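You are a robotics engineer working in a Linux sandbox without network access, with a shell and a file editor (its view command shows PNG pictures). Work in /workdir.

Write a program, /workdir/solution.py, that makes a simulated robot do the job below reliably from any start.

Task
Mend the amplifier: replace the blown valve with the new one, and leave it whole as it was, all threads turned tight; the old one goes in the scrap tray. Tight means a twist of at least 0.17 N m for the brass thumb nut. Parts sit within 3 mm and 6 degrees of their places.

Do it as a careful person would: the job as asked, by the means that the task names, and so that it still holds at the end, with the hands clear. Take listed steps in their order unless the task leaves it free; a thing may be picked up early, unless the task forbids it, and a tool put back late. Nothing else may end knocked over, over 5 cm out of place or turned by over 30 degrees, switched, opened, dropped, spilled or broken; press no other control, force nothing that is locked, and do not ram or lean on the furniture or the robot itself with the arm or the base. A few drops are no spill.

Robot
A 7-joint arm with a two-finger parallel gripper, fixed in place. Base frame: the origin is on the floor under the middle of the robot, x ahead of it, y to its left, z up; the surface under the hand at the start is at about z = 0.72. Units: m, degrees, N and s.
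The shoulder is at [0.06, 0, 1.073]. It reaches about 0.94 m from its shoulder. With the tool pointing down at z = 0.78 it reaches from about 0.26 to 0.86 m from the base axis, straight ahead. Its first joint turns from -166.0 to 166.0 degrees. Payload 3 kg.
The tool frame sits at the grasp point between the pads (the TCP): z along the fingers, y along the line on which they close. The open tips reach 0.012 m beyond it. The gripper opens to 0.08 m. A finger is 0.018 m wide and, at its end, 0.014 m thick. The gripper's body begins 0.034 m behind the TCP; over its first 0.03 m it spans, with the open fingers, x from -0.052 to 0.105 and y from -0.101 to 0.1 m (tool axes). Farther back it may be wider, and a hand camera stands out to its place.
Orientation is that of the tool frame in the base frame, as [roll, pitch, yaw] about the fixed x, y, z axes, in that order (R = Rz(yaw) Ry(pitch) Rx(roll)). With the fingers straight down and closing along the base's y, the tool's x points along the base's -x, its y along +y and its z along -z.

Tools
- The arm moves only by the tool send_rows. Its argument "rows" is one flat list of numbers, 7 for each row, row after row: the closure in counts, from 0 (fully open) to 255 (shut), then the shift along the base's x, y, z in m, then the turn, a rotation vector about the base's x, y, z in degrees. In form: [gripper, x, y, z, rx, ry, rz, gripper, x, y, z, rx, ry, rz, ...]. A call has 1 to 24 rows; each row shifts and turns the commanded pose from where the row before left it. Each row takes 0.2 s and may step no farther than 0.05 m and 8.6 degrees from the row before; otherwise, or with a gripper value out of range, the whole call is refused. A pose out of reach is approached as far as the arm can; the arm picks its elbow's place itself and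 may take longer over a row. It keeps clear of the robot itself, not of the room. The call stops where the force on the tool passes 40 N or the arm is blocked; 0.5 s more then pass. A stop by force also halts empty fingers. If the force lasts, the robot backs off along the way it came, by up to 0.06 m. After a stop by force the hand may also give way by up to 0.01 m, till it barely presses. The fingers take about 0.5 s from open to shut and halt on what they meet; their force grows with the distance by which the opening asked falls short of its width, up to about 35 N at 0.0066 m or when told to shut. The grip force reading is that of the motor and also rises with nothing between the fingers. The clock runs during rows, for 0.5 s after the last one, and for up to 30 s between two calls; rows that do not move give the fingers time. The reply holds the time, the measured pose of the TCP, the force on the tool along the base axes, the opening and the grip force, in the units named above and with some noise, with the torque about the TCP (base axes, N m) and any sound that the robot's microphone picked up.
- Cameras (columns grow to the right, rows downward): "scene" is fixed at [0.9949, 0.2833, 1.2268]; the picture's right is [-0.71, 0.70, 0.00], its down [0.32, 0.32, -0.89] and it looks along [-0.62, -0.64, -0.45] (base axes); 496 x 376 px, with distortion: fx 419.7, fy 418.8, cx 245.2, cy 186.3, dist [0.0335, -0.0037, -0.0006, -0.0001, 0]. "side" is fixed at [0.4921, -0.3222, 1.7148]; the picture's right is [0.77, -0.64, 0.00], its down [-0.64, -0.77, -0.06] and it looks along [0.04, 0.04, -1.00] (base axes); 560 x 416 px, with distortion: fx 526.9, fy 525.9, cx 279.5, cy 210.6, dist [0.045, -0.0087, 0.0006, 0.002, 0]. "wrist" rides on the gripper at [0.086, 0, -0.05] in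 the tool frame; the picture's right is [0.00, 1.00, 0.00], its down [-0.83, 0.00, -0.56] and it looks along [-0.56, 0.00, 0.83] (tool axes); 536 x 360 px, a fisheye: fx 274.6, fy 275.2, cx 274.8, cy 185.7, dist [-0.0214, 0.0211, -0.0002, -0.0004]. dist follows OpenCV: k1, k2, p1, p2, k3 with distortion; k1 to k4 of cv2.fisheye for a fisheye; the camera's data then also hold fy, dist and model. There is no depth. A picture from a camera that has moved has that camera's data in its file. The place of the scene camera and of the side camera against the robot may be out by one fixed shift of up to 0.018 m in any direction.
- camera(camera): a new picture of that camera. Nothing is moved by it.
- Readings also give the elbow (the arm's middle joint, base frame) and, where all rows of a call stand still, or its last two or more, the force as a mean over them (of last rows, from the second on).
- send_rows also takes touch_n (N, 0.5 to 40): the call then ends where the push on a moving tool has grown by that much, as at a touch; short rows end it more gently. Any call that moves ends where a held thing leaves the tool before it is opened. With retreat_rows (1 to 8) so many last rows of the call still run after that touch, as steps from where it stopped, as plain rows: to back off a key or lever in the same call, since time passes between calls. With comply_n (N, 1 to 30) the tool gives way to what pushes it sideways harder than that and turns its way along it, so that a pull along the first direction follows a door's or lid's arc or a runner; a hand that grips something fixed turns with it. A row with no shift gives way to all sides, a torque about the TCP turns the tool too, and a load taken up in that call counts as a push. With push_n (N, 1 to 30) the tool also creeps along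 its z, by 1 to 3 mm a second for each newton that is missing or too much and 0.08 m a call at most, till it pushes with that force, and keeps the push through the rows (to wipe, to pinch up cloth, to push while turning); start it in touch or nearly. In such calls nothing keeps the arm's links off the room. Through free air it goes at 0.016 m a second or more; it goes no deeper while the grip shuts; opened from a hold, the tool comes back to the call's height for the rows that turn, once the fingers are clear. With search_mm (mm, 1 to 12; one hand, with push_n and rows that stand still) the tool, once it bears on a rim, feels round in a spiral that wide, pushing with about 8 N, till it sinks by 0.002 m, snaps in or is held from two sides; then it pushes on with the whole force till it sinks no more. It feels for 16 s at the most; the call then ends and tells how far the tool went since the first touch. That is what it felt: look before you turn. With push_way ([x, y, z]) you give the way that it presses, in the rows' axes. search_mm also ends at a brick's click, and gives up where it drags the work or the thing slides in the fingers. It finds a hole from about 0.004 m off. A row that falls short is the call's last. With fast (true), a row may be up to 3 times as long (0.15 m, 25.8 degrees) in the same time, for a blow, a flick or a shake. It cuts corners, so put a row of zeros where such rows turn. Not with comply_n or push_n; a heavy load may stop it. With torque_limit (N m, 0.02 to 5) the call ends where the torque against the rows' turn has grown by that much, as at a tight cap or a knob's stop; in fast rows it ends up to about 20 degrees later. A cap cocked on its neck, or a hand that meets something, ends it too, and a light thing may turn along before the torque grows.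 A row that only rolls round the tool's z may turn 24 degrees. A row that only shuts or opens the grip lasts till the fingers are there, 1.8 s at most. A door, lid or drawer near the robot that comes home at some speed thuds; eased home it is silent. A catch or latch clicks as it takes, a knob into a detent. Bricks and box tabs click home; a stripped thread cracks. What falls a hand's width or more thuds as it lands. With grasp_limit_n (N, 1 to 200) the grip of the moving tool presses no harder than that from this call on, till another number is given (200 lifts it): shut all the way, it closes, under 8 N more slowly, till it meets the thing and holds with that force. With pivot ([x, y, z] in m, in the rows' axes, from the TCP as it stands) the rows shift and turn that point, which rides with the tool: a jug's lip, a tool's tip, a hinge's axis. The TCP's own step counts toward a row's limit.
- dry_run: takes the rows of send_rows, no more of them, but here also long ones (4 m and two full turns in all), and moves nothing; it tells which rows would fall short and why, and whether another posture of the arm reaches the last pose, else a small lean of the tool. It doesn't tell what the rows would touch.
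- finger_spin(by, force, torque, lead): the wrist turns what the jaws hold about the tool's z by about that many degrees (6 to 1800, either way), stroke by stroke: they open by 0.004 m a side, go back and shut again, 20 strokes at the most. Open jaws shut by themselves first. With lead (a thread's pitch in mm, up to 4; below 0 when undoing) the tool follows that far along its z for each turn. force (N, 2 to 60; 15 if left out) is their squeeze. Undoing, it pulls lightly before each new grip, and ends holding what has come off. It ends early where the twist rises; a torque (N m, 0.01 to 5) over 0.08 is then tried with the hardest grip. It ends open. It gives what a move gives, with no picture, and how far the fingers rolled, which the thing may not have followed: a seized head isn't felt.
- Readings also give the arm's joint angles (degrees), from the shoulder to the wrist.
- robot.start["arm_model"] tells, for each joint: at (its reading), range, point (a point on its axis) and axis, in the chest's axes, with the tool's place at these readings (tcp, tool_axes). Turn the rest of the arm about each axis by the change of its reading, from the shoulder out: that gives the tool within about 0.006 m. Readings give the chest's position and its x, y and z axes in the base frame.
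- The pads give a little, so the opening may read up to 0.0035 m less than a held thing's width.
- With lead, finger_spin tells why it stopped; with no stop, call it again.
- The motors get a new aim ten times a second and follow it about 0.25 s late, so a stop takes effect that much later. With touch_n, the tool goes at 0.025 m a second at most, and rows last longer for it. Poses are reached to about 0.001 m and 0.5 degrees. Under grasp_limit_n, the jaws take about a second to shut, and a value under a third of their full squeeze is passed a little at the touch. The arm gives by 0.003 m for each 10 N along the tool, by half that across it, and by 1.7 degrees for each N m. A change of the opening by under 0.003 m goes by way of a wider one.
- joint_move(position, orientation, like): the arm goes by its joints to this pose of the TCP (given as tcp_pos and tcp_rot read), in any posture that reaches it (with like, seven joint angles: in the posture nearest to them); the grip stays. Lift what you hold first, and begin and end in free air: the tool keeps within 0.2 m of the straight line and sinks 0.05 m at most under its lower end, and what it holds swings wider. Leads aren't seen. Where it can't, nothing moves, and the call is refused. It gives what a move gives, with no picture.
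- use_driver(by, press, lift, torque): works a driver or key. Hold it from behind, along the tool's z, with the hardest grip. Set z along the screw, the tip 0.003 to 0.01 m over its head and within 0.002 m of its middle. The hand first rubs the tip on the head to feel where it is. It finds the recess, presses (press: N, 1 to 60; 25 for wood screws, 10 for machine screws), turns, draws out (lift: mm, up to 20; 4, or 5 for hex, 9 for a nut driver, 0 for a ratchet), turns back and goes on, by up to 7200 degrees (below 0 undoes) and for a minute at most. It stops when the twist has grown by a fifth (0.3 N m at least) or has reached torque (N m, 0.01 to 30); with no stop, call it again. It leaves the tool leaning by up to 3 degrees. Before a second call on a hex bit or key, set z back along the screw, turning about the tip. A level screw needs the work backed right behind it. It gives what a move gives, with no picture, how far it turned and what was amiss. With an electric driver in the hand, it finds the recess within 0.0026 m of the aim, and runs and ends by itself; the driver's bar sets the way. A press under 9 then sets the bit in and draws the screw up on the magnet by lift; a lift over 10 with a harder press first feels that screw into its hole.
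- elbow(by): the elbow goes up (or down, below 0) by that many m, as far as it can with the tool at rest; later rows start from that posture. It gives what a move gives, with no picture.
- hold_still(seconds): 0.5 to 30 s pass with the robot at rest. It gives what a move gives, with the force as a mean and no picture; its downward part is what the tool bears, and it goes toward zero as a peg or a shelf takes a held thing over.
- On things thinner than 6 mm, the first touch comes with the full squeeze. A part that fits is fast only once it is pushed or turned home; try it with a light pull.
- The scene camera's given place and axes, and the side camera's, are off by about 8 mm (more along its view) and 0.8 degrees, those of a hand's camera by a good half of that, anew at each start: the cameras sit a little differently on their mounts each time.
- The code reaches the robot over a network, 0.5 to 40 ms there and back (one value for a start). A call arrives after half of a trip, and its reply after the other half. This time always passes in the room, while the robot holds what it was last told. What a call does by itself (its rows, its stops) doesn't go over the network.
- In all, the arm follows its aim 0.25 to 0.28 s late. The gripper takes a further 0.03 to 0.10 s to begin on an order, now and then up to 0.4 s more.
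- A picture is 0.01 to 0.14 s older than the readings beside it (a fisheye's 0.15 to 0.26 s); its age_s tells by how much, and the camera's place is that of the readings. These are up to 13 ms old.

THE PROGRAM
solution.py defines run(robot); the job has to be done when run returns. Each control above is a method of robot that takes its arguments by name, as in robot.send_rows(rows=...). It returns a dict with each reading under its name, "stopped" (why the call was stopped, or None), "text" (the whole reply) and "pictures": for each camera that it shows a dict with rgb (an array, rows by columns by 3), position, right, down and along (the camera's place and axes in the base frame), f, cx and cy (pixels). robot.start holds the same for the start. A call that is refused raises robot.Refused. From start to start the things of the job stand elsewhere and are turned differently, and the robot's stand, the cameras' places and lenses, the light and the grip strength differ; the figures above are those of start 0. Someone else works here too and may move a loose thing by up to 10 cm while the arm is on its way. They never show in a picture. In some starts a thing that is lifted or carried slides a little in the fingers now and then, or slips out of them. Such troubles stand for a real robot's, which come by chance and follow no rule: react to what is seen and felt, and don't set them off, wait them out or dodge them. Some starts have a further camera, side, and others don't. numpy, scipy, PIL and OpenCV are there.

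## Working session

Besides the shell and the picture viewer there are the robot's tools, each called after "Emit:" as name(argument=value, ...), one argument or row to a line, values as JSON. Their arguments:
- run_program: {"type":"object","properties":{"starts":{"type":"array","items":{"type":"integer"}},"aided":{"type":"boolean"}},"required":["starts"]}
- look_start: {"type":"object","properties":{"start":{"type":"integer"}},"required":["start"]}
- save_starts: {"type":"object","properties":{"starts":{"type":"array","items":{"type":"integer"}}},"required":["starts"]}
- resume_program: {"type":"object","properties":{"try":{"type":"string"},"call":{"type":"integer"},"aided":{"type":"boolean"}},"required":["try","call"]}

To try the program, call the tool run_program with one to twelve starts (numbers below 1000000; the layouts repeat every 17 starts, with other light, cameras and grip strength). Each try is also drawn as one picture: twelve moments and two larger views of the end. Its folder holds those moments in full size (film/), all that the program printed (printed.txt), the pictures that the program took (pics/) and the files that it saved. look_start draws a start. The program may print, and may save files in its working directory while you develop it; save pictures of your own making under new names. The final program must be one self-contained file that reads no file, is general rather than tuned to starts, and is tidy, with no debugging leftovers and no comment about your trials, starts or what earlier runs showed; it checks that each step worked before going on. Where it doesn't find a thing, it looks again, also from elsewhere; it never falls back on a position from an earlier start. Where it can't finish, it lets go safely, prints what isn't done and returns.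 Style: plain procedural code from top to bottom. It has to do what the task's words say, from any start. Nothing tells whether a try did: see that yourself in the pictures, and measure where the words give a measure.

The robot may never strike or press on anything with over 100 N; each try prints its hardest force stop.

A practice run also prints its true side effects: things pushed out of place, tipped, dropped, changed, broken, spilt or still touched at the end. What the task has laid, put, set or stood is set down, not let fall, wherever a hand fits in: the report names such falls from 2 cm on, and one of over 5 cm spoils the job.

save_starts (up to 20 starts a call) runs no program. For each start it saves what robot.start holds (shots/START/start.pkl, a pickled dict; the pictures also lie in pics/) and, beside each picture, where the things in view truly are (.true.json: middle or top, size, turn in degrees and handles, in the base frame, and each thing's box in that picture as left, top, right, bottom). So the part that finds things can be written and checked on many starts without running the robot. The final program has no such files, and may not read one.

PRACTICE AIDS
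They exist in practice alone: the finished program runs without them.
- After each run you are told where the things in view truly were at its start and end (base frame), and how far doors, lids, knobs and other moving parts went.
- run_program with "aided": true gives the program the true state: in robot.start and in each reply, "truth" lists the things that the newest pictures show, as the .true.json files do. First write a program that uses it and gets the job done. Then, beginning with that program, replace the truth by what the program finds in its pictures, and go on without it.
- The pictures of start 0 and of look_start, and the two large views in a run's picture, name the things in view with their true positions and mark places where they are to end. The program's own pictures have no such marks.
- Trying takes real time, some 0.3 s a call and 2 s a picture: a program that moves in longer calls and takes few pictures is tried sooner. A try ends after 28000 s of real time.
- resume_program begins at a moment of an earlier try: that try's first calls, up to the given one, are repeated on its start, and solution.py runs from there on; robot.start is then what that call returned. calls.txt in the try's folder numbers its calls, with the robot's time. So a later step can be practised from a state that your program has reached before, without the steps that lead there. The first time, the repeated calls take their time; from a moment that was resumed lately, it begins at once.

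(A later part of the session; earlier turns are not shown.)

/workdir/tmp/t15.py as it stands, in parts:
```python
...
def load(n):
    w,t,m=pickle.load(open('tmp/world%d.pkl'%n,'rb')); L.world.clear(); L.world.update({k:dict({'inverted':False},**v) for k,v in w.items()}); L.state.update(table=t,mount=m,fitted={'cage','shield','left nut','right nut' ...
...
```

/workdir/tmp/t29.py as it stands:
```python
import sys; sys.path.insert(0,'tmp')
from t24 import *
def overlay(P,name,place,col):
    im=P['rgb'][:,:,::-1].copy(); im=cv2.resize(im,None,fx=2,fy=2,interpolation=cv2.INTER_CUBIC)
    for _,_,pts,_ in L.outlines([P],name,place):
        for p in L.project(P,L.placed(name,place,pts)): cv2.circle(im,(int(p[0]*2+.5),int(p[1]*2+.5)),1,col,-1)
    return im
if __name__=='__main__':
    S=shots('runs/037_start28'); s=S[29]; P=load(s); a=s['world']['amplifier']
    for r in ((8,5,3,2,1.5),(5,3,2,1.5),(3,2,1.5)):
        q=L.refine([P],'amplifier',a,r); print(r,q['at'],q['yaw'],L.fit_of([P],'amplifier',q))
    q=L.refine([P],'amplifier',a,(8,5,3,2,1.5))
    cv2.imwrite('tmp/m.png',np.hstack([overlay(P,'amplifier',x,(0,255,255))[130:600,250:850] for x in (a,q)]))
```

Emit:
run_program(
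  starts=[60,61,62,63,64,65,66,67],
)

```text
start 60: the program ran to its end; ended at 1290 s after 900 calls; force stops 1, the hardest at 40 N; side effects: none; picture: runs/049_start60/film.png
truly, at the start (base frame, m): practice amplifier middle [0.618, -0.224, 0.775], turned -100.0 degrees; valve cage middle [0.589, -0.219, 0.812], turned -100.0 degrees; tall output valve middle [0.588, -0.223, 0.807], turned -100.0 degrees; tall output valve middle [0.581, -0.263, 0.807], turned -100.0 degrees; new valve middle [0.423, -0.04, 0.748], turned -165.0 degrees; valve shield middle [0.596, -0.176, 0.799], turned -100.0 degrees; brass thumb nut middle [0.607, -0.115, 0.777], turned -100.0 degrees; brass thumb nut middle [0.57, -0.324, 0.777], turned -100.0 degrees; blown valve middle [0.596, -0.176, 0.797], turned -100.0 degrees; scrap tray top [0.574, -0.462, 0.724], turned -107.0 degrees
truly, at the end (base frame, m): practice amplifier middle [0.615, -0.225, 0.775], turned -99.0 degrees; valve cage middle [0.586, -0.221, 0.812], turned -99.0 degrees; tall output valve middle [0.585, -0.224, 0.807], turned -99.0 degrees; tall output valve middle [0.579, -0.263, 0.807], turned -99.0 degrees; new valve middle [0.592, -0.177, 0.797], turned 96.0 degrees; valve shield middle [0.593, -0.176, 0.799], turned -110.0 degrees; brass thumb nut middle [0.603, -0.115, 0.777], turned 177.0 degrees; brass thumb nut middle [0.568, -0.324, 0.777], turned -77.0 degrees; blown valve middle [0.574, -0.46, 0.752], turned -43.0 degrees; scrap tray top [0.574, -0.462, 0.724], turned -107.0 degrees; boom microphone middle [0.78, -0.37, 1.007], turned 90.0 degrees; scrap tray middle [0.574, -0.462, 0.734], turned -107.0 degrees
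Trouble: the shield did not come up with the hand.
Trouble: the hand was stopped on its way.
Trouble: the hand was stopped on its way.
The amplifier is mended.

start 61: the program ran to its end; ended at 788 s after 508 calls; force stops 0; side effects: none; picture: runs/049_start61/film.png
truly, at the start (base frame, m): practice amplifier middle [0.545, 0.374, 0.775], turned -69.0 degrees; valve cage middle [0.517, 0.363, 0.812], turned -69.0 degrees; tall output valve middle [0.518, 0.359, 0.807], turned -69.0 degrees; tall output valve middle [0.533, 0.322, 0.807], turned -69.0 degrees; new valve middle [0.413, 0.668, 0.748], turned 167.0 degrees; valve shield middle [0.501, 0.404, 0.799], turned -69.0 degrees; brass thumb nut middle [0.478, 0.461, 0.777], turned -69.0 degrees; brass thumb nut middle [0.555, 0.264, 0.777], turned -69.0 degrees; scrap tray top [0.73, 0.215, 0.724], turned -34.0 degrees; scrap tray middle [0.73, 0.215, 0.734], turned -34.0 degrees
truly, at the end (base frame, m): practice amplifier middle [0.543, 0.373, 0.775], turned -69.0 degrees; valve cage middle [0.515, 0.363, 0.812], turned -69.0 degrees; tall output valve middle [0.517, 0.359, 0.807], turned -69.0 degrees; tall output valve middle [0.531, 0.321, 0.807], turned -69.0 degrees; new valve middle [0.5, 0.404, 0.797], turned 130.0 degrees; valve shield middle [0.5, 0.404, 0.799], turned -70.0 degrees; brass thumb nut middle [0.477, 0.461, 0.777], turned -101.0 degrees; brass thumb nut middle [0.553, 0.263, 0.777], turned -121.0 degrees; blown valve middle [0.732, 0.217, 0.752], turned -12.0 degrees; scrap tray top [0.73, 0.215, 0.724], turned -34.0 degrees; boom microphone middle [0.849, 0.396, 1.007], turned 135.0 degrees; scrap tray middle [0.73, 0.215, 0.734], turned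 -34.0 degrees
The amplifier is mended.

start 62: the program ran to its end; ended at 931 s after 710 calls; force stops 0; side effects: none; picture: runs/049_start62/film.png
truly, at the start (base frame, m): practice amplifier middle [0.546, 0.374, 0.775], turned -105.0 degrees; valve cage middle [0.517, 0.382, 0.812], turned -105.0 degrees; tall output valve middle [0.516, 0.378, 0.807], turned -105.0 degrees; tall output valve middle [0.505, 0.339, 0.807], turned -105.0 degrees; new valve middle [0.375, 0.462, 0.748], turned -67.0 degrees; valve shield middle [0.528, 0.424, 0.799], turned -105.0 degrees; brass thumb nut middle [0.545, 0.484, 0.777], turned -105.0 degrees; brass thumb nut middle [0.489, 0.28, 0.777], turned -105.0 degrees; scrap tray top [0.823, 0.276, 0.724], turned -104.0 degrees
truly, at the end (base frame, m): practice amplifier middle [0.544, 0.374, 0.775], turned -105.0 degrees; valve cage middle [0.515, 0.381, 0.812], turned -105.0 degrees; tall output valve middle [0.514, 0.378, 0.807], turned -105.0 degrees; tall output valve middle [0.504, 0.339, 0.807], turned -105.0 degrees; new valve middle [0.527, 0.424, 0.797], turned 159.0 degrees; valve shield middle [0.527, 0.424, 0.799], turned 35.0 degrees; brass thumb nut middle [0.543, 0.484, 0.777], turned 142.0 degrees; brass thumb nut middle [0.488, 0.279, 0.777], turned 139.0 degrees; blown valve middle [0.802, 0.251, 0.752], turned 48.0 degrees; scrap tray top [0.823, 0.276, 0.724], turned -104.0 degrees
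The amplifier is mended.

start 63: the program ran to its end; ended at 831 s after 541 calls; force stops 0; side effects: none; picture: runs/049_start63/film.png
truly, at the start (base frame, m): practice amplifier middle [0.541, 0.412, 0.775], turned 3.0 degrees; valve cage middle [0.542, 0.382, 0.812], turned 3.0 degrees; tall output valve middle [0.546, 0.382, 0.807], turned 3.0 degrees; tall output valve middle [0.586, 0.384, 0.807], turned 3.0 degrees; new valve middle [0.279, 0.6, 0.748], turned 119.0 degrees; valve shield middle [0.498, 0.379, 0.799], turned 3.0 degrees; brass thumb nut middle [0.436, 0.376, 0.777], turned 3.0 degrees; brass thumb nut middle [0.648, 0.387, 0.777], turned 3.0 degrees; blown valve middle [0.498, 0.379, 0.797], turned 3.0 degrees; scrap tray top [0.75, 0.22, 0.724], turned -71.0 degrees; spare valve holder middle [0.35, 0.556, 0.733], turned -48.0 degrees
truly, at the end (base frame, m): practice amplifier middle [0.54, 0.41, 0.775], turned 3.0 degrees; valve cage middle [0.541, 0.379, 0.812], turned 3.0 degrees; tall output valve middle [0.545, 0.38, 0.807], turned 3.0 degrees; tall output valve middle [0.585, 0.382, 0.807], turned 3.0 degrees; new valve middle [0.497, 0.377, 0.797], turned 90.0 degrees; valve shield middle [0.497, 0.378, 0.799], turned 3.0 degrees; brass thumb nut middle [0.435, 0.375, 0.777], turned 41.0 degrees; brass thumb nut middle [0.647, 0.385, 0.777], turned 106.0 degrees; blown valve middle [0.751, 0.221, 0.752], turned 47.0 degrees; scrap tray top [0.75, 0.22, 0.724], turned -71.0 degrees; boom microphone middle [0.849, 0.396, 1.007], turned 135.0 degrees; scrap tray middle [0.75, 0.22, 0.734], turned -71.0 degrees; spare valve holder middle [0.35, 0.556, 0.733], turned -48.0 degrees
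The amplifier is mended.

start 64: the program ran to its end; ended at 805 s after 523 calls; force stops 0; side effects: none; picture: runs/049_start64/film.png
truly, at the start (base frame, m): practice amplifier middle [0.689, 0.447, 0.775], turned -59.0 degrees; valve cage middle [0.663, 0.432, 0.812], turned -59.0 degrees; tall output valve middle [0.666, 0.429, 0.807], turned -59.0 degrees; tall output valve middle [0.686, 0.394, 0.807], turned -59.0 degrees; new valve middle [0.509, 0.607, 0.756], turned -16.0 degrees; valve shield middle [0.641, 0.47, 0.799], turned -59.0 degrees; brass thumb nut middle [0.61, 0.523, 0.777], turned -59.0 degrees; brass thumb nut middle [0.717, 0.341, 0.777], turned -59.0 degrees; blown valve middle [0.641, 0.47, 0.797], turned -59.0 degrees; scrap tray top [0.812, 0.237, 0.724], turned -40.0 degrees
truly, at the end (base frame, m): practice amplifier middle [0.688, 0.446, 0.775], turned -59.0 degrees; valve cage middle [0.662, 0.431, 0.812], turned -59.0 degrees; tall output valve middle [0.664, 0.427, 0.807], turned -59.0 degrees; tall output valve middle [0.685, 0.393, 0.807], turned -59.0 degrees; new valve middle [0.64, 0.468, 0.797], turned -75.0 degrees; valve shield middle [0.64, 0.468, 0.799], turned -59.0 degrees; brass thumb nut middle [0.608, 0.521, 0.777], turned 175.0 degrees; brass thumb nut middle [0.717, 0.34, 0.777], turned -10.0 degrees; blown valve middle [0.813, 0.24, 0.752], turned 17.0 degrees; scrap tray top [0.812, 0.237, 0.724], turned -40.0 degrees
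The amplifier is mended.

start 65: the program ran to its end; ended at 833 s after 541 calls; force stops 1, the hardest at 40 N; side effects: none; picture: runs/049_start65/film.png
truly, at the start (base frame, m): practice amplifier middle [0.299, 0.626, 0.775], turned 2.0 degrees; valve cage middle [0.3, 0.596, 0.812], turned 2.0 degrees; tall output valve middle [0.304, 0.596, 0.807], turned 2.0 degrees; tall output valve middle [0.344, 0.597, 0.807], turned 2.0 degrees; new valve middle [0.056, 0.732, 0.748], turned -70.0 degrees; valve shield middle [0.256, 0.595, 0.799], turned 2.0 degrees; brass thumb nut middle [0.194, 0.593, 0.777], turned 2.0 degrees; brass thumb nut middle [0.406, 0.599, 0.777], turned 2.0 degrees; scrap tray top [0.535, 0.616, 0.724], turned 7.0 degrees
truly, at the end (base frame, m): practice amplifier middle [0.3, 0.626, 0.775], turned 1.0 degrees; valve cage middle [0.301, 0.596, 0.812], turned 2.0 degrees; tall output valve middle [0.304, 0.596, 0.807], turned 1.0 degrees; tall output valve middle [0.344, 0.597, 0.807], turned 1.0 degrees; new valve middle [0.257, 0.595, 0.797], turned -68.0 degrees; valve shield middle [0.256, 0.595, 0.799], turned 2.0 degrees; brass thumb nut middle [0.194, 0.593, 0.777], turned -36.0 degrees; brass thumb nut middle [0.406, 0.598, 0.777], turned 39.0 degrees; blown valve middle [0.535, 0.617, 0.752], turned 52.0 degrees; scrap tray top [0.535, 0.616, 0.724], turned 7.0 degrees; spare valve holder middle [0.101, 0.598, 0.733], turned -2.0 degrees; scrap tray middle [0.535, 0.616, 0.734], turned 7.0 degrees
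Trouble: the cage did not come up with the hand.
The amplifier is mended.

start 66: the program ran to its end; ended at 964 s after 624 calls; force stops 0; side effects: none; picture: runs/049_start66/film.png
truly, at the start (base frame, m): practice amplifier middle [0.743, 0.371, 0.775], turned -89.0 degrees; valve cage middle [0.713, 0.371, 0.812], turned -89.0 degrees; tall output valve middle [0.713, 0.367, 0.807], turned -89.0 degrees; tall output valve middle [0.713, 0.327, 0.807], turned -89.0 degrees; new valve middle [0.585, 0.434, 0.731], turned -136.0 degrees; valve shield middle [0.712, 0.415, 0.799], turned -89.0 degrees; brass thumb nut middle [0.711, 0.477, 0.777], turned -89.0 degrees; brass thumb nut middle [0.714, 0.265, 0.777], turned -89.0 degrees; blown valve middle [0.712, 0.415, 0.797], turned -89.0 degrees; scrap tray top [0.89, 0.138, 0.724], turned -43.0 degrees
truly, at the end (base frame, m): practice amplifier middle [0.742, 0.37, 0.775], turned -89.0 degrees; valve cage middle [0.712, 0.37, 0.812], turned -90.0 degrees; tall output valve middle [0.712, 0.366, 0.807], turned -89.0 degrees; tall output valve middle [0.712, 0.326, 0.807], turned -89.0 degrees; new valve middle [0.711, 0.414, 0.797], turned -105.0 degrees; valve shield middle [0.711, 0.414, 0.799], turned -90.0 degrees; brass thumb nut middle [0.71, 0.476, 0.777], turned -69.0 degrees; brass thumb nut middle [0.713, 0.264, 0.777], turned 95.0 degrees; blown valve middle [0.871, 0.138, 0.752], turned -31.0 degrees; scrap tray top [0.89, 0.138, 0.724], turned -43.0 degrees; spare valve holder middle [0.521, 0.491, 0.733], turned -46.0 degrees
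The amplifier is mended.

start 67: the program ran to its end; ended at 774 s after 507 calls; force stops 0; side effects: none; picture: runs/049_start67/film.png
truly, at the start (base frame, m): practice amplifier middle [0.614, 0.291, 0.775], turned -23.0 degrees; valve cage middle [0.602, 0.264, 0.812], turned -23.0 degrees; tall output valve middle [0.606, 0.262, 0.807], turned -23.0 degrees; tall output valve middle [0.643, 0.246, 0.807], turned -23.0 degrees; new valve middle [0.676, 0.485, 0.748], turned -35.0 degrees; valve shield middle [0.562, 0.281, 0.799], turned -23.0 degrees; brass thumb nut middle [0.505, 0.306, 0.777], turned -23.0 degrees; brass thumb nut middle [0.7, 0.222, 0.777], turned -23.0 degrees; scrap tray top [0.861, 0.194, 0.724], turned -47.0 degrees
truly, at the end (base frame, m): practice amplifier middle [0.613, 0.29, 0.775], turned -24.0 degrees; valve cage middle [0.601, 0.263, 0.812], turned -24.0 degrees; tall output valve middle [0.605, 0.261, 0.807], turned -24.0 degrees; tall output valve middle [0.642, 0.245, 0.807], turned -24.0 degrees; new valve middle [0.561, 0.28, 0.797], turned -89.0 degrees; valve shield middle [0.561, 0.28, 0.799], turned -24.0 degrees; brass thumb nut middle [0.504, 0.305, 0.777], turned 138.0 degrees; brass thumb nut middle [0.698, 0.22, 0.777], turned 9.0 degrees; blown valve middle [0.852, 0.186, 0.752], turned -12.0 degrees; scrap tray top [0.861, 0.194, 0.724], turned -47.0 degrees
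The amplifier is mended.
```

```bash
cd /workdir; grep -n -E '^(==|!!|let_go)|send|inspect|top ' runs/049_start60/log.txt | cut -c1-260 | sed -n 1,80p
```

```text
1:== survey parts t0 c0 real -0
7:== find new valve t18 c13 real 31
9:  inspect new valve True (0.4220 -0.0401 0.720 y0.0) 
10:== find tray t28 c17 real 41
12:  inspect tray True (0.5727 -0.4640 0.720 y72.2) 
13:== take_off_nut left nut t35 c21 real 50
23:== take_off_nut right nut t132 c74 real 169
36:== take_off cage t250 c148 real 306
42:== take_off shield t292 c173 real 356
46:   send t313 c187 [ 0.5951 -0.1762  0.8376] y-60 l-0 F [0.0, 0.0, -0.4] Tz -0.01 w 0.03 q3 -24 q6 33 ['heard: pop']
49:== scrap blown valve t332 c198 real 398
53:   send t352 c209 [ 0.5916 -0.1772  0.8329] y-99 l0 F [-0.3, -0.4, -0.3] Tz -0.01 w 0.0211 q3 -25 q6 33 ['heard: pop']
58:== put_on new valve t372 c223 real 444
65:   send t418 c253 [ 0.5949 -0.1758  0.8086] y-100 l-0 F [-3.72, 1.78, 13.54] Tz 0.0 w 0.0217 q3 -19 q6 29 ['heard: snap']
67:  top 0.2
68:== put_on shield t429 c261 real 505
72:!! put_on:shield/lift:shield: the shield did not come up with the hand t452 c277 [ 0.6581 -0.0106  0.8392] y-60 l0 F [-0.3, -0.3, 0.3] Tz 0.01 w 0.0001 q3 -12 q6 36 
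73:let_go t452 c277 [ 0.6581 -0.0106  0.8392] y-60 l0 F [-0.3, -0.3, 0.3] Tz 0.01 w 0.0001 q3 -12 q6 36 
74:== find shield t453 c278 real 527
76:  inspect shield True (0.6578 -0.0106 0.720 y-59.8) 
77:== put_on shield t469 c287 real 546
104:   send t635 c452 [ 0.5942 -0.1754  0.8168] y-60 l-0 F [-2.47, 0.75, 6.65] Tz 0.01 w 0.0295 q3 -18 q6 30 ['heard: snap']
106:  top -0.4
107:== put_on cage t646 c460 real 843
110:   send t663 c473 [ 0.3569 -0.4711  0.7924] y-55 l0 F [-0.4, 0.26, 2.18] Tz 0.07 w 0.0538 q3 -23 q6 29 ['row 1: the force on the tool passed its limit at 40 N']
114:   send t694 c488 [ 0.5874 -0.2228  0.8402] y-100 l-0 F [-0.29, -0.24, 1.75] Tz -0.02 w 0.0518 q3 -21 q6 34 ['the tool went since the first touch: [0.0008, -0.0021, -0.0158]', 'row 3: it sank and bears again, or is held from two sides']
116:  top -0.0
117:== put_on_nut left nut t704 c495 real 913
123:   send t728 c509 [ 0.4377 -0.2683  0.902 ] y73 l-30 F [0.6, 0.9, 1.2] Tz -0.01 w 0.0 q3 -9 q6 57 ['row 9: the held thing left the tool']
124:!! put_on_nut:left nut/seat:left nut/travel: the hand was stopped on its way t728 c509 [ 0.4377 -0.2683  0.902 ] y73 l-30 F [0.6, 0.9, 1.2] Tz -0.01 w 0.0 q3 -9 q6 57 ['row 9: the held thing left the tool']
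125:let_go t728 c509 [ 0.4377 -0.2683  0.902 ] y73 l-30 F [0.6, 0.9, 1.2] Tz -0.01 w 0.0 q3 -9 q6 57 ['row 9: the held thing left the tool']
126:== find left nut t728 c510 real 937
129:  inspect left nut True (0.5145 -0.2862 0.720 y73.2) 
130:== put_on_nut left nut t756 c524 real 968
133:== bring_over left nut t762 c526 real 974
138:== find left nut t800 c546 real 1022
140:  inspect left nut True (0.3383 -0.4092 0.720 y3.2) 
144:   send t848 c567 [ 0.3383 -0.4084  0.9007] y3 l-11 F [0.0, 0.1, 0.4] Tz 0.03 w 0.0 q3 -1 q6 29 ['heard: thud', 'row 11: the held thing left the tool']
145:   send t848 c569 [ 0.3383 -0.4084  0.9007] y3 l-11 F [0.0, 0.1, 0.4] Tz 0.03 w 0.0 q3 -1 q6 29 ['heard: thud', 'row 11: the held thing left the tool']
146:!! put_on_nut:left nut/seat:left nut/travel: the hand was stopped on its way t848 c569 [ 0.3383 -0.4084  0.9007] y3 l-11 F [0.0, 0.1, 0.4] Tz 0.03 w 0.0 q3 -1 q6 29 ['heard: thud', 'row 11: the held thing left the tool']
147:let_go t848 c569 [ 0.3383 -0.4084  0.9007] y3 l-11 F [0.0, 0.1, 0.4] Tz 0.03 w 0.0 q3 -1 q6 29 ['heard: thud', 'row 11: the held thing left the tool']
148:== find left nut t849 c570 real 1065
151:  inspect left nut True (0.4603 -0.3294 0.720 y311.3 L) 
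152:== put_on_nut left nut t875 c583 real 1094
155:== tip_up left nut t880 c585 real 1100
156:== bring_over left nut t880 c585 real 1100
161:== find left nut t921 c609 real 1144
163:  inspect left nut True (0.3368 -0.4123 0.720 y312.1 L) 
164:== tip_up left nut t941 c618 real 1166
169:== find left nut t985 c643 real 1208
171:  inspect left nut True (0.3366 -0.4108 0.720 y222.1) 
177:   send t1051 c681 [ 0.6048 -0.1167  0.7934] y-72 l-30 F [-0.14, -0.16, 4.27] Tz -0.03 w 0.0233 q3 -45 q6 9 ['the tool went since the first touch: [0.0038, -0.001, -0.0079]', 'row 3: it sank and bears again, or is held from two sides']
185:== put_on_nut right nut t1144 c744 real 1381
193:   send t1190 c773 [ 0.5689 -0.3252  0.7932] y52 l-30 F [-0.03, 0.73, 3.82] Tz 0.02 w 0.0238 q3 -16 q6 50 ['the tool went since the first touch: [0.0019, 0.0003, -0.0079]', 'row 3: it sank and bears again, or is held from two sides']
```

```bash
cd /workdir && grep -n -B6 -A10 '!!' runs/049_start65/log.txt | cut -c1-260; for s in 60 61 62 63 64 65 66 67; do echo $s $(grep -c hop runs/049_start$s/log.txt) $(grep twist runs/049_start$s/log.txt | cut -c1-90 | tr '\n' ' '); done
```

```text
75-== put_on cage t454 c263 real 524
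76-  amp w029 (0.2999 0.5963 0.720 y1.7) 0.78 
77-  confirm cage w030 0.50 near 0.61 at 1.5  
78-   send t472 c275 [0.3509 0.3682 0.7922] y2 l-0 F [-0.18, -0.7, 1.89] Tz 0.0 w 0.0515 q3 -19 q6 19 ['row 1: the force on the tool passed its limit at 40 N']
79-  grasped t472 c275 [0.3 0.5 0.2] y2 l-0 F [-0.18, -0.7, 1.89] Tz 0.0 w 0.0515 q3 -19 q6 19 ['row 1: the force on the tool passed its limit at 40 N']
80-   send t472 c276 [0.3505 0.3681 0.7922] y2 l-0 F [-0.2, -0.6, 0.5] Tz 0.0 w 0.0515 q3 -19 q6 19 ['row 2: the held thing left the tool']
81:!! put_on:cage/lift:cage: the cage did not come up with the hand t472 c276 [0.3505 0.3681 0.7922] y2 l-0 F [-0.2, -0.6, 0.5] Tz 0.0 w 0.0515 q3 -19 q6 19 ['row 2: the held thing left the tool']
82-let_go t472 c276 [0.3505 0.3681 0.7922] y2 l-0 F [-0.2, -0.6, 0.5] Tz 0.0 w 0.0515 q3 -19 q6 19 ['row 2: the held thing left the tool']
83-  release (0.3499 0.3666 0.720 y1.8) t489 c284 [0.  0.  0.3] y2 l0 F [0.0, -0.6, -1.3] Tz -0.05 w 0.0515 q3 -19 q6 19 ['row 3: touch']
84-== put_on cage t491 c286 real 565
85-  amp w031 (0.2999 0.5964 0.720 y1.6) 0.78 
86-  confirm cage w032 0.53 near 0.53 at 0.0  
87-  grasped t511 c300 [ 0.7 -0.2  0.3] y2 l0 F [-0.31, -0.39, 0.73] Tz -0.07 w 0.0522 q3 -18 q6 19 
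88-  lifted t516 c302 [0.3497 0.3665 0.8879] y2 l0 F [0.2, 0.2, -1.9] Tz -0.01 w 0.0522 q3 -26 q6 31 
89-   hop True x 0.7 y -0.1 z 0.2 [-0.1, 0.1, -2.2] [0.0, -0.01, -0.04]
90-  release (0.2999 0.5964 0.768 y1.6) t539 c313 [ 0.7 -0.1  0.2] y2 l0 F [-0.1, 0.1, -2.2] Tz -0.04 w 0.0522 q3 -17 q6 41 ['row 17: touch']
91-  top -0.0
60 25 twist True [0.25, 0.27, 0.45] twist True [0.13, 0.01, 0.24, 0.09, 0.42, 0.36] twist True [0.21, 0.13, 0.08, 0.0, 0.27, 0.19, 0.31] twist True [0.59, 0.3]
61 5 twist False [0.21, 0.2, 0.18, 0.05, -0.04, 0.02, 0.26] twist True [0.37, 0.45] twist True [0.13, 0.43, 0.36] twist True [0.3, 0.3, 0.08, 0.01, 0.01, 0.19, 0.34] twist True [0.42, 0.38]
62 6 twist True [0.03, 0.08, 0.29, 0.26, 0.41, 0.32] twist True [0.21, 0.15, 0.15, 0.07, 0.28, 0.42] twist True [0.21, 0.08, 0.0, 0.29, 0.31, 0.34, 0.41] twist True [0.38, 0.2, 0.24, 0.17, 0.02, -0.09, 0.21]
63 11 twist True [0.18, 0.38, 0.06, 0.21, 0.14, 0.08, -0.05] twist True [0.34, 0.43] twist True [0.21, 0.24, 0.3, 0.17, 0.43, 0.45] twist True [0.16, 0.25, 0.16, -0.16, 0.17, 0.56]
64 5 twist True [0.12, 0.25, 0.2, 0.35, 0.43] twist True [0.25, 0.22, 0.09, -0.09, 0.41, 0.49] twist True [0.36, 0.41] twist True [-0.01, 0.44, 0.48]
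65 5 twist True [0.16, 0.23, 0.34, 0.17, 0.27, 0.16, 0.01] twist True [-0.02, 0.37, 0.38] twist True [0.01, 0.25, 0.38, 0.3, 0.35, 0.21, 0.13] twist True [0.14, 0.12, 0.01, 0.26, 0.28, 0.16, 0.28]
66 9 twist True [0.09, 0.18, 0.28, 0.36, 0.35] twist True [0.28, -0.04, 0.12, 0.42, 0.42] twist True [0.08, 0.25, 0.34, 0.44] twist True [0.17, 0.07, 0.13, 0.34, 0.47]
67 7 twist True [0.04, 0.06, 0.05, 0.36, 0.35] twist True [0.25, 0.21, 0.09, -0.02, 0.31, 0.47] twist True [0.06, -0.03, 0.28, 0.35, 0.43] twist True [0.24, 0.17, 0.12, 0.03, 0.37, 0.52]
```

View /workdir/runs/049_start60/film.png

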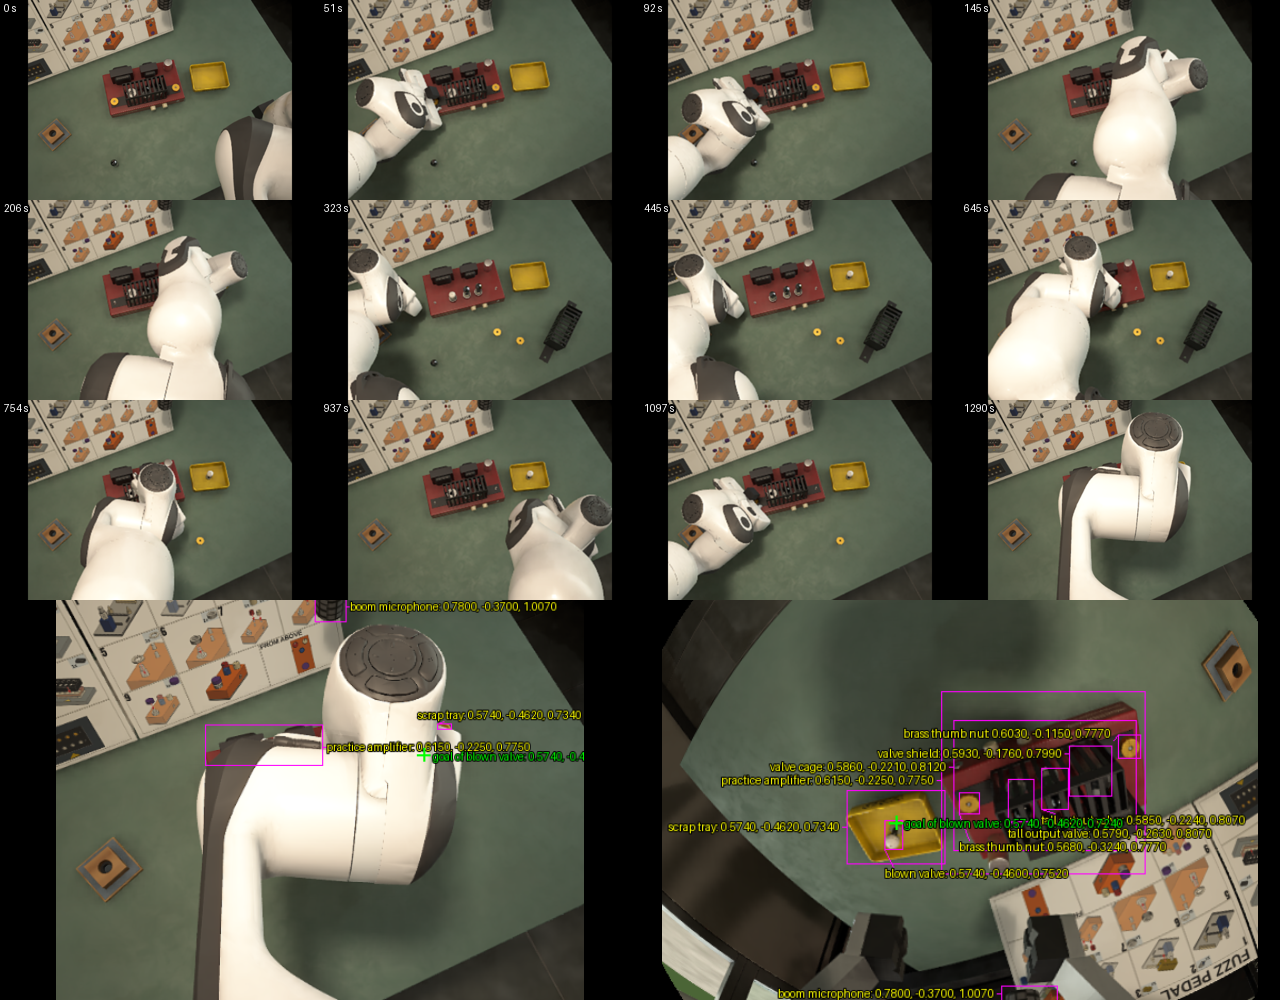

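```bash
cd /workdir && sed -n '68,106p' runs/049_start60/log.txt | cut -c1-150; cat dev/x4.py; for s in 60 61 62 63 64 65 66 67; do echo "-- $s"; grep -B1 -E "heard: snap" runs/049_start$s/log.txt | grep -v hop | cut -c1-70 | head -0; awk '/^== put_on /{n=$3 $4} /hop/{last[n]=$0; c[n]++} END{for(k in last) print k, c[k], substr(last[k],1,40)}' runs/049_start$s/log.txt | sort | tr '\n' '|'; echo; done
```

```text
== put_on shield t429 c261 real 505
  amp w026 (0.5859 -0.2200 0.720 y260.5) 0.74 
  confirm shield w027 0.28 near 0.47 at 2.1  
  grasped t448 c275 [-0.1  0.7  0.1] y-60 l0 F [0.09, -0.01, 0.44] Tz 0.01 w 0.03 q3 -10 q6 29 
!! put_on:shield/lift:shield: the shield did not come up with the hand t452 c277 [ 0.6581 -0.0106  0.8392] y-60 l0 F [-0.3, -0.3, 0.3] Tz 0.01 w 0.000
let_go t452 c277 [ 0.6581 -0.0106  0.8392] y-60 l0 F [-0.3, -0.3, 0.3] Tz 0.01 w 0.0001 q3 -12 q6 36 
== find shield t453 c278 real 527
  cand shield w029 0.87(0.6566 -0.0106 0.720 y0.0) 0.25(0.6971 -0.0121 0.720 y78.0 L) 0.24(0.6986 0.0119 0.720 y165.0 L)
  inspect shield True (0.6578 -0.0106 0.720 y-59.8) 
== put_on shield t469 c287 real 546
  amp w032 (0.5853 -0.2202 0.720 y260.6) 0.76 
  confirm shield w033 0.41 near 0.51 at 2.1  
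  grasped t489 c301 [ 0.1  0.6 -0.2] y-60 l-0 F [-0.37, -0.07, 1.55] Tz 0.0 w 0.0294 q3 -13 q6 29 
  lifted t493 c303 [ 0.659  -0.0091  0.8383] y-60 l-0 F [-1.1, -0.5, -0.3] Tz 0.04 w 0.0294 q3 -16 q6 36 
  confirm amplifier w034 0.66 near 0.67 at 1.5  held  foot z 0.839
   hop True x -0.1 y -0.3 z 15.9 [-0.5, 1.2, 0.1] [-0.01, 0.0, -0.03]
   hop True x 0.2 y -0.2 z 16.0 [0.3, -0.1, 0.1] [-0.01, -0.01, 0.01]
   hop True x 0.5 y 1.1 z 15.9 [-0.9, -0.3, 0.2] [0.03, -0.01, 0.0]
   hop True x -0.7 y 0.4 z 16.0 [0.4, -0.2, 1.5] [-0.02, 0.0, 0.01]
   hop True x 0.4 y 0.2 z 15.8 [-0.1, -0.1, 1.0] [0.0, 0.01, 0.0]
   hop True x 0.6 y 0.2 z 16.0 [0.5, -0.7, 0.5] [-0.01, 0.01, 0.01]
   hop True x 1.1 y -0.8 z 16.0 [1.0, 0.3, 0.1] [-0.02, -0.05, -0.04]
   hop True x -1.0 y 0.2 z 16.2 [0.4, 0.3, -0.3] [0.0, -0.04, 0.0]
   hop True x -1.5 y -0.3 z 15.9 [-0.8, 1.1, 0.4] [-0.01, 0.01, 0.01]
   hop True x 1.9 y -0.0 z 16.0 [-0.8, -0.1, 0.1] [0.07, 0.01, 0.0]
   hop True x -0.4 y -1.5 z 16.0 [-0.4, -0.3, 0.8] [0.02, 0.02, 0.01]
   hop True x -0.8 y 2.1 z 16.0 [-0.1, 0.9, 0.7] [-0.02, -0.02, -0.01]
   hop True x -1.1 y 1.8 z 15.8 [-0.2, -0.6, -0.1] [0.04, -0.04, -0.04]
   hop True x -1.3 y -0.9 z 16.0 [0.6, 0.0, 0.5] [-0.03, -0.06, 0.01]
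   hop True x -1.7 y 1.1 z 15.9 [0.0, 0.3, 0.2] [0.0, -0.01, -0.02]
   hop True x 2.4 y 1.5 z 16.0 [0.4, -0.1, -0.3] [0.0, 0.01, 0.02]
   hop True x 0.9 y -1.7 z 16.1 [1.5, 2.2, 1.0] [0.13, -0.08, 0.01]
   hop True x -2.5 y -0.5 z 16.1 [0.7, -0.6, 0.5] [-0.01, 0.0, 0.01]
   hop True x 2.0 y -1.0 z 19.0 [1.0, 2.6, 0.2] [0.09, -0.05, -0.01]
   hop True x -1.8 y -0.9 z 16.1 [3.6, 1.5, -0.1] [0.01, -0.21, 0.03]
   hop True x 0.0 y 2.4 z 1.1 [-0.3, 0.1, -0.2] [-0.03, -0.01, -0.02]
   send t635 c452 [ 0.5942 -0.1754  0.8168] y-60 l-0 F [-2.47, 0.75, 6.65] Tz 0.01 w 0.0295 q3 -18 q6 30 ['heard: snap']
  release (0.5925 -0.1768 0.768 y260.6) t635 c453 [ 1.8  1.2 -0. ] y-60 l-0 F [-2.47, 0.75, 6.65] Tz 0.01 w 0.0295 q3 -18 q6 30 ['heard: snap']
  top -0.4
def _nutyaw(name):
    take_picture(); p=seat_of(name)['at']; return min([t for t in state['truth'] if t['name']=='brass thumb nut'],key=lambda t:apart(t['centre'],p))['yaw']
_run2=run
def run(robot):
    _run2(robot)
    if not {'left nut','right nut'}<=state['fitted']: return
    for name in ('left nut','right nut'):
        try:
            point,lean,yaw,low,high=nut_room(name); grasp(name,point,low,lean); y0=_nutyaw(name); T=[]
            for k in range(int((high-low)/3)):
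                shift((0,0,0),(0,0,3.0)); T.append(state['reply']['torque'][2])
            y1=_nutyaw(name); log('BREAK',name,'turned',wrap(y1-y0),'of',3*len(T),T); jaws(.04); shift(.045*UP,step=.012)
        except Trouble: pass
-- 60
caget646 3    hop True x -1.2 y 0.9 z 13.9 [-0.1, 0|newvalve 1    hop True x 0.1 y 2.2 z 6.2 [-0.2, 0.5|shieldt469 21    hop True x 0.0 y 2.4 z 1.1 [-0.3, 0.1|
-- 61
caget454 3    hop True x -0.1 y -0.7 z 13.1 [1.8, -|newvalve 1    hop True x -0.3 y 0.5 z -0.6 [-0.8, 0|shieldt405 1    hop True x 0.5 y 0.1 z -0.2 [0.7, 0.2|
-- 62
caget552 3    hop True x -0.3 y -0.7 z 5.3 [0.7, -0|newvalve 1    hop True x -1.7 y 0.2 z -0.7 [1.9, 0.|shieldt481 2    hop True x -0.9 y 0.4 z 0.0 [1.2, 0.1|
-- 63
caget502 3    hop True x -0.3 y -0.8 z 5.9 [-0.4, 1|newvalve 1    hop False x -0.1 y 1.3 z -2.8 [-2.5, |shieldt417 7    hop True x -0.7 y 1.3 z -0.3 [-1.3, 0|
-- 64
caget456 3    hop True x 0.0 y 0.0 z 12.9 [0.0, -0.|newvalve 1    hop False x -0.7 y 1.5 z -0.7 [-1.9, |shieldt404 1    hop True x 0.3 y 0.4 z 0.2 [1.4, 0.1,|
-- 65
caget491 3    hop True x 0.6 y -0.1 z 13.0 [-0.2, 0|newvalve 1    hop True x 0.1 y -0.3 z -0.5 [0.7, -0|shieldt398 1    hop True x -0.1 y -0.6 z 0.3 [0.3, -3|
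-- 66
caget642 3    hop True x 0.3 y 0.7 z 6.4 [0.3, 0.8,|newvalve 1    hop True x -0.1 y 0.4 z -0.7 [0.3, -1|shieldt560 5    hop True x -1.0 y -1.0 z -0.2 [2.7, 2|
-- 67
caget460 3    hop True x -0.6 y 0.4 z 13.7 [-1.9, -|newvalve 1    hop True x -0.3 y 0.5 z 0.1 [-0.8, 0.|shieldt392 3    hop True x 0.8 y 0.5 z -0.1 [0.9, 0.3|
```

```bash
cd /workdir && grep -h "not where it was" runs/04[3-9]*/log.txt | cut -c1-110 | head; echo; python3 - <<'E'
import pickle,glob,cv2,numpy as np,sys
ims=[]
for d,tags in (('runs/049_start67',None),('runs/049_start64',None)):
    for f in sorted(glob.glob(d+'/w*.pkl')):
        s=pickle.load(open(f,'rb')); print(f[-8:-4],s['tag'][:60],end=' ; ')
    print()
    break
E
cat dev/mont.py; cat tmp/reg.py | head -40
```

```text
!! put_on_nut:right nut/grasp:right nut/confirm:right nut: the right nut is not where it was t696 c402 [0.3319
!! bring_over:left nut/grasp:left nut/confirm:left nut: the left nut is not where it was t140 c76 [ 0.5665 -0.
!! bring_over:left nut/grasp:left nut/confirm:left nut: the left nut is not where it was t165 c89 [ 0.5676 -0.
!! bring_over:left nut/grasp:left nut/confirm:left nut: the left nut is not where it was t193 c102 [ 0.5676 -0
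!! bring_over:right nut/grasp:right nut/confirm:right nut: the right nut is not where it was t245 c134 [0.6024
!! bring_over:right nut/grasp:right nut/confirm:right nut: the right nut is not where it was t277 c148 [0.6003
!! bring_over:right nut/grasp:right nut/confirm:right nut: the right nut is not where it was t310 c162 [0.5999
!! bring_over:new valve/grasp:new valve/confirm:new valve: the new valve is not where it was t483 c276 [0.69  
!! bring_over:left nut/grasp:left nut/confirm:left nut: the left nut is not where it was t155 c93 [0.4989 0.58
!! bring_over:right nut/grasp:right nut/confirm:right nut: the right nut is not where it was t376 c218 [0.6087

w000 survey:parts/find_amplifier ; w001 survey:parts/find_amplifier ; w002 survey:parts/find_amplifier ; w003 survey:parts/find_amplifier ; w004 survey:parts/find_amplifier ; w005 survey:parts/find_amplifier ; w006 survey:parts/find_amplifier ; w007 survey:parts/find:new valve/inspect:new valve ; w008 survey:parts/find:new valve/inspect:new valve ; w009 survey:parts/find:tray/inspect:tray ; w010 survey:parts/find:tray/inspect:tray ; w011 take_off_nut:left nut/check_amplifier ; w012 take_off_nut:left nut/grasp:left nut/confirm:amplifier ; w013 take_off_nut:right nut/check_amplifier ; w014 take_off_nut:right nut/grasp:right nut/confirm:amplifier ; w015 take_off:cage/check_amplifier ; w016 take_off:cage/grasp:cage/confirm:amplifier ; w017 take_off:shield/check_amplifier ; w018 take_off:shield/grasp:shield/confirm:amplifier ; w019 scrap:blown valve/check_amplifier ; w020 scrap:blown valve/grasp:blown valve/confirm:amplifier ; w021 scrap:blown valve/confirm:tray ; w022 scrap:blown valve/confirm:tray ; w023 put_on:new valve/check_amplifier ; w024 put_on:new valve/grasp:new valve/confirm:new valve ; w025 put_on:new valve/seat:new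 valve/confirm:amplifier ; w026 put_on:shield/check_amplifier ; w027 put_on:shield/grasp:shield/confirm:shield ; w028 put_on:shield/seat:shield/confirm:amplifier ; w029 put_on:cage/check_amplifier ; w030 put_on:cage/grasp:cage/confirm:cage ; w031 put_on_nut:left nut/check_amplifier ; w032 put_on_nut:left nut/grasp:left nut/confirm:left nut ; w033 put_on_nut:left nut/seat:left nut/confirm:amplifier ; w034 put_on_nut:left nut/grasp:left nut/confirm:amplifier ; w035 put_on_nut:right nut/check_amplifier ; w036 put_on_nut:right nut/grasp:right nut/confirm:right nut ; w037 put_on_nut:right nut/seat:right nut/confirm:amplifier ; w038 put_on_nut:right nut/grasp:right nut/confirm:amplifier ; 
import sys,cv2,numpy as np
# usage: mont.py out cols scale files...   (file may end with :x0,y0,x1,y1)
out=sys.argv[1]; cols=int(sys.argv[2]); sc=float(sys.argv[3]); ims=[]
for f in sys.argv[4:]:
    crop=None
    if ':' in f: f,c=f.split(':'); crop=[int(v) for v in c.split(',')]
    im=cv2.imread(f)
    if crop: im=im[crop[1]:crop[3],crop[0]:crop[2]]
    im=cv2.resize(im,None,fx=sc,fy=sc,interpolation=cv2.INTER_CUBIC if sc>1 else cv2.INTER_AREA)
    cv2.putText(im,f.split('/')[-1][:-4],(3,14),0,0.5,(0,255,255),1)
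    ims.append(im)
H=max(i.shape[0] for i in ims); W=max(i.shape[1] for i in ims)
ims=[cv2.copyMakeBorder(i,0,H-i.shape[0],0,W-i.shape[1],0) for i in ims]
while len(ims)%cols: ims.append(np.zeros_like(ims[0]))
cv2.imwrite(out,np.vstack([np.hstack(ims[i:i+cols]) for i in range(0,len(ims),cols)]))
import sys; sys.path.insert(0,'tmp')
from t29 import *
from multiprocessing import Pool
TN={'cage':'valve cage','shield':'valve shield','left nut':'brass thumb nut','right nut':'brass thumb nut','tray':'scrap tray','holder':'spare valve holder'}
def ld(s):
    P=load(s); L.state.update(fallen=set(),unsure=set())
    for k in ('load',):
        if k in s['extra']: L.state[k]=s['extra'][k]; P=prep(s)
    return P
def pairs(kindname,pat='runs/0[34]*_start*'):
    out=[]
    for d in sorted(glob.glob(pat)):
        if int(d[5:8])<36: continue
        fs=sorted(glob.glob(d+'/w*.pkl')); tags=[pickle.load(open(f,'rb'))['tag'] for f in fs]; i=0
        while i<len(fs)-1:
            t=tags[i].split('/')[-1]
            if t.startswith('inspect:') and t.endswith(kindname) and tags[i+1]==tags[i]: out.append((fs[i],fs[i+1],t[8:])); i+=2
            else: i+=1
    return out
def one(a):
    S=[pickle.load(open(f,'rb')) for f in a[:2]]; name=a[2]
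    Ps=[ld(s) for s in S]
    T=[t for s in S for t in s['truth'] or [] if t['name']==TN.get(name,name) and 'centre' in t]
    lens,ax=L.camera_pose(Ps[0]); aim=lens+ax[:,2]*(lens[2]-.745)/-ax[2,2]; aim[2]=.72
    found=L.candidates(Ps,name,aim,.13,3)
    s='%s %s '%(a[0][5:-4],name)
    if not T: return s+'no truth '+' '.join('%.2f'%v for v,_ in found)
    t=min(T,key=lambda t:L.apart(t['centre'],aim))
    s+='off %.0f tilt %s '%(1000*L.apart(t['centre'],aim),t.get('tilt',0))
    if not found: return s+'NONE'
    p=found[0][1]; p=p if p['lying'] else L.refine(Ps,name,p)
    return s+'err %.1f yaw %.1f %s| '%(1000*L.apart(p['at'],t['centre']),L.wrap(2*(p['yaw']-t['yaw']))/2,'L' if p['lying'] else '')+' '.join('%.2f'%v for v,_ in found)
if __name__=='__main__':
    with Pool(4) as p:
        for r in p.map(one,pairs(sys.argv[1])): print(r)
```

```bash
cd /workdir && python3 dev/mont.py tmp/m.png 3 2.6 runs/049_start67/w020.png:190,110,360,280 runs/049_start67/w024.png:190,110,360,280 runs/049_start67/w025.png:190,130,360,300 runs/049_start64/w020.png:190,110,360,280 runs/049_start64/w024.png:190,110,360,280 runs/049_start64/w025.png:190,130,360,300 runs/049_start67/w018.png:190,110,360,280 runs/049_start67/w027.png:190,110,360,280 runs/049_start67/w028.png:190,130,360,300
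```

```text
(no output)
```

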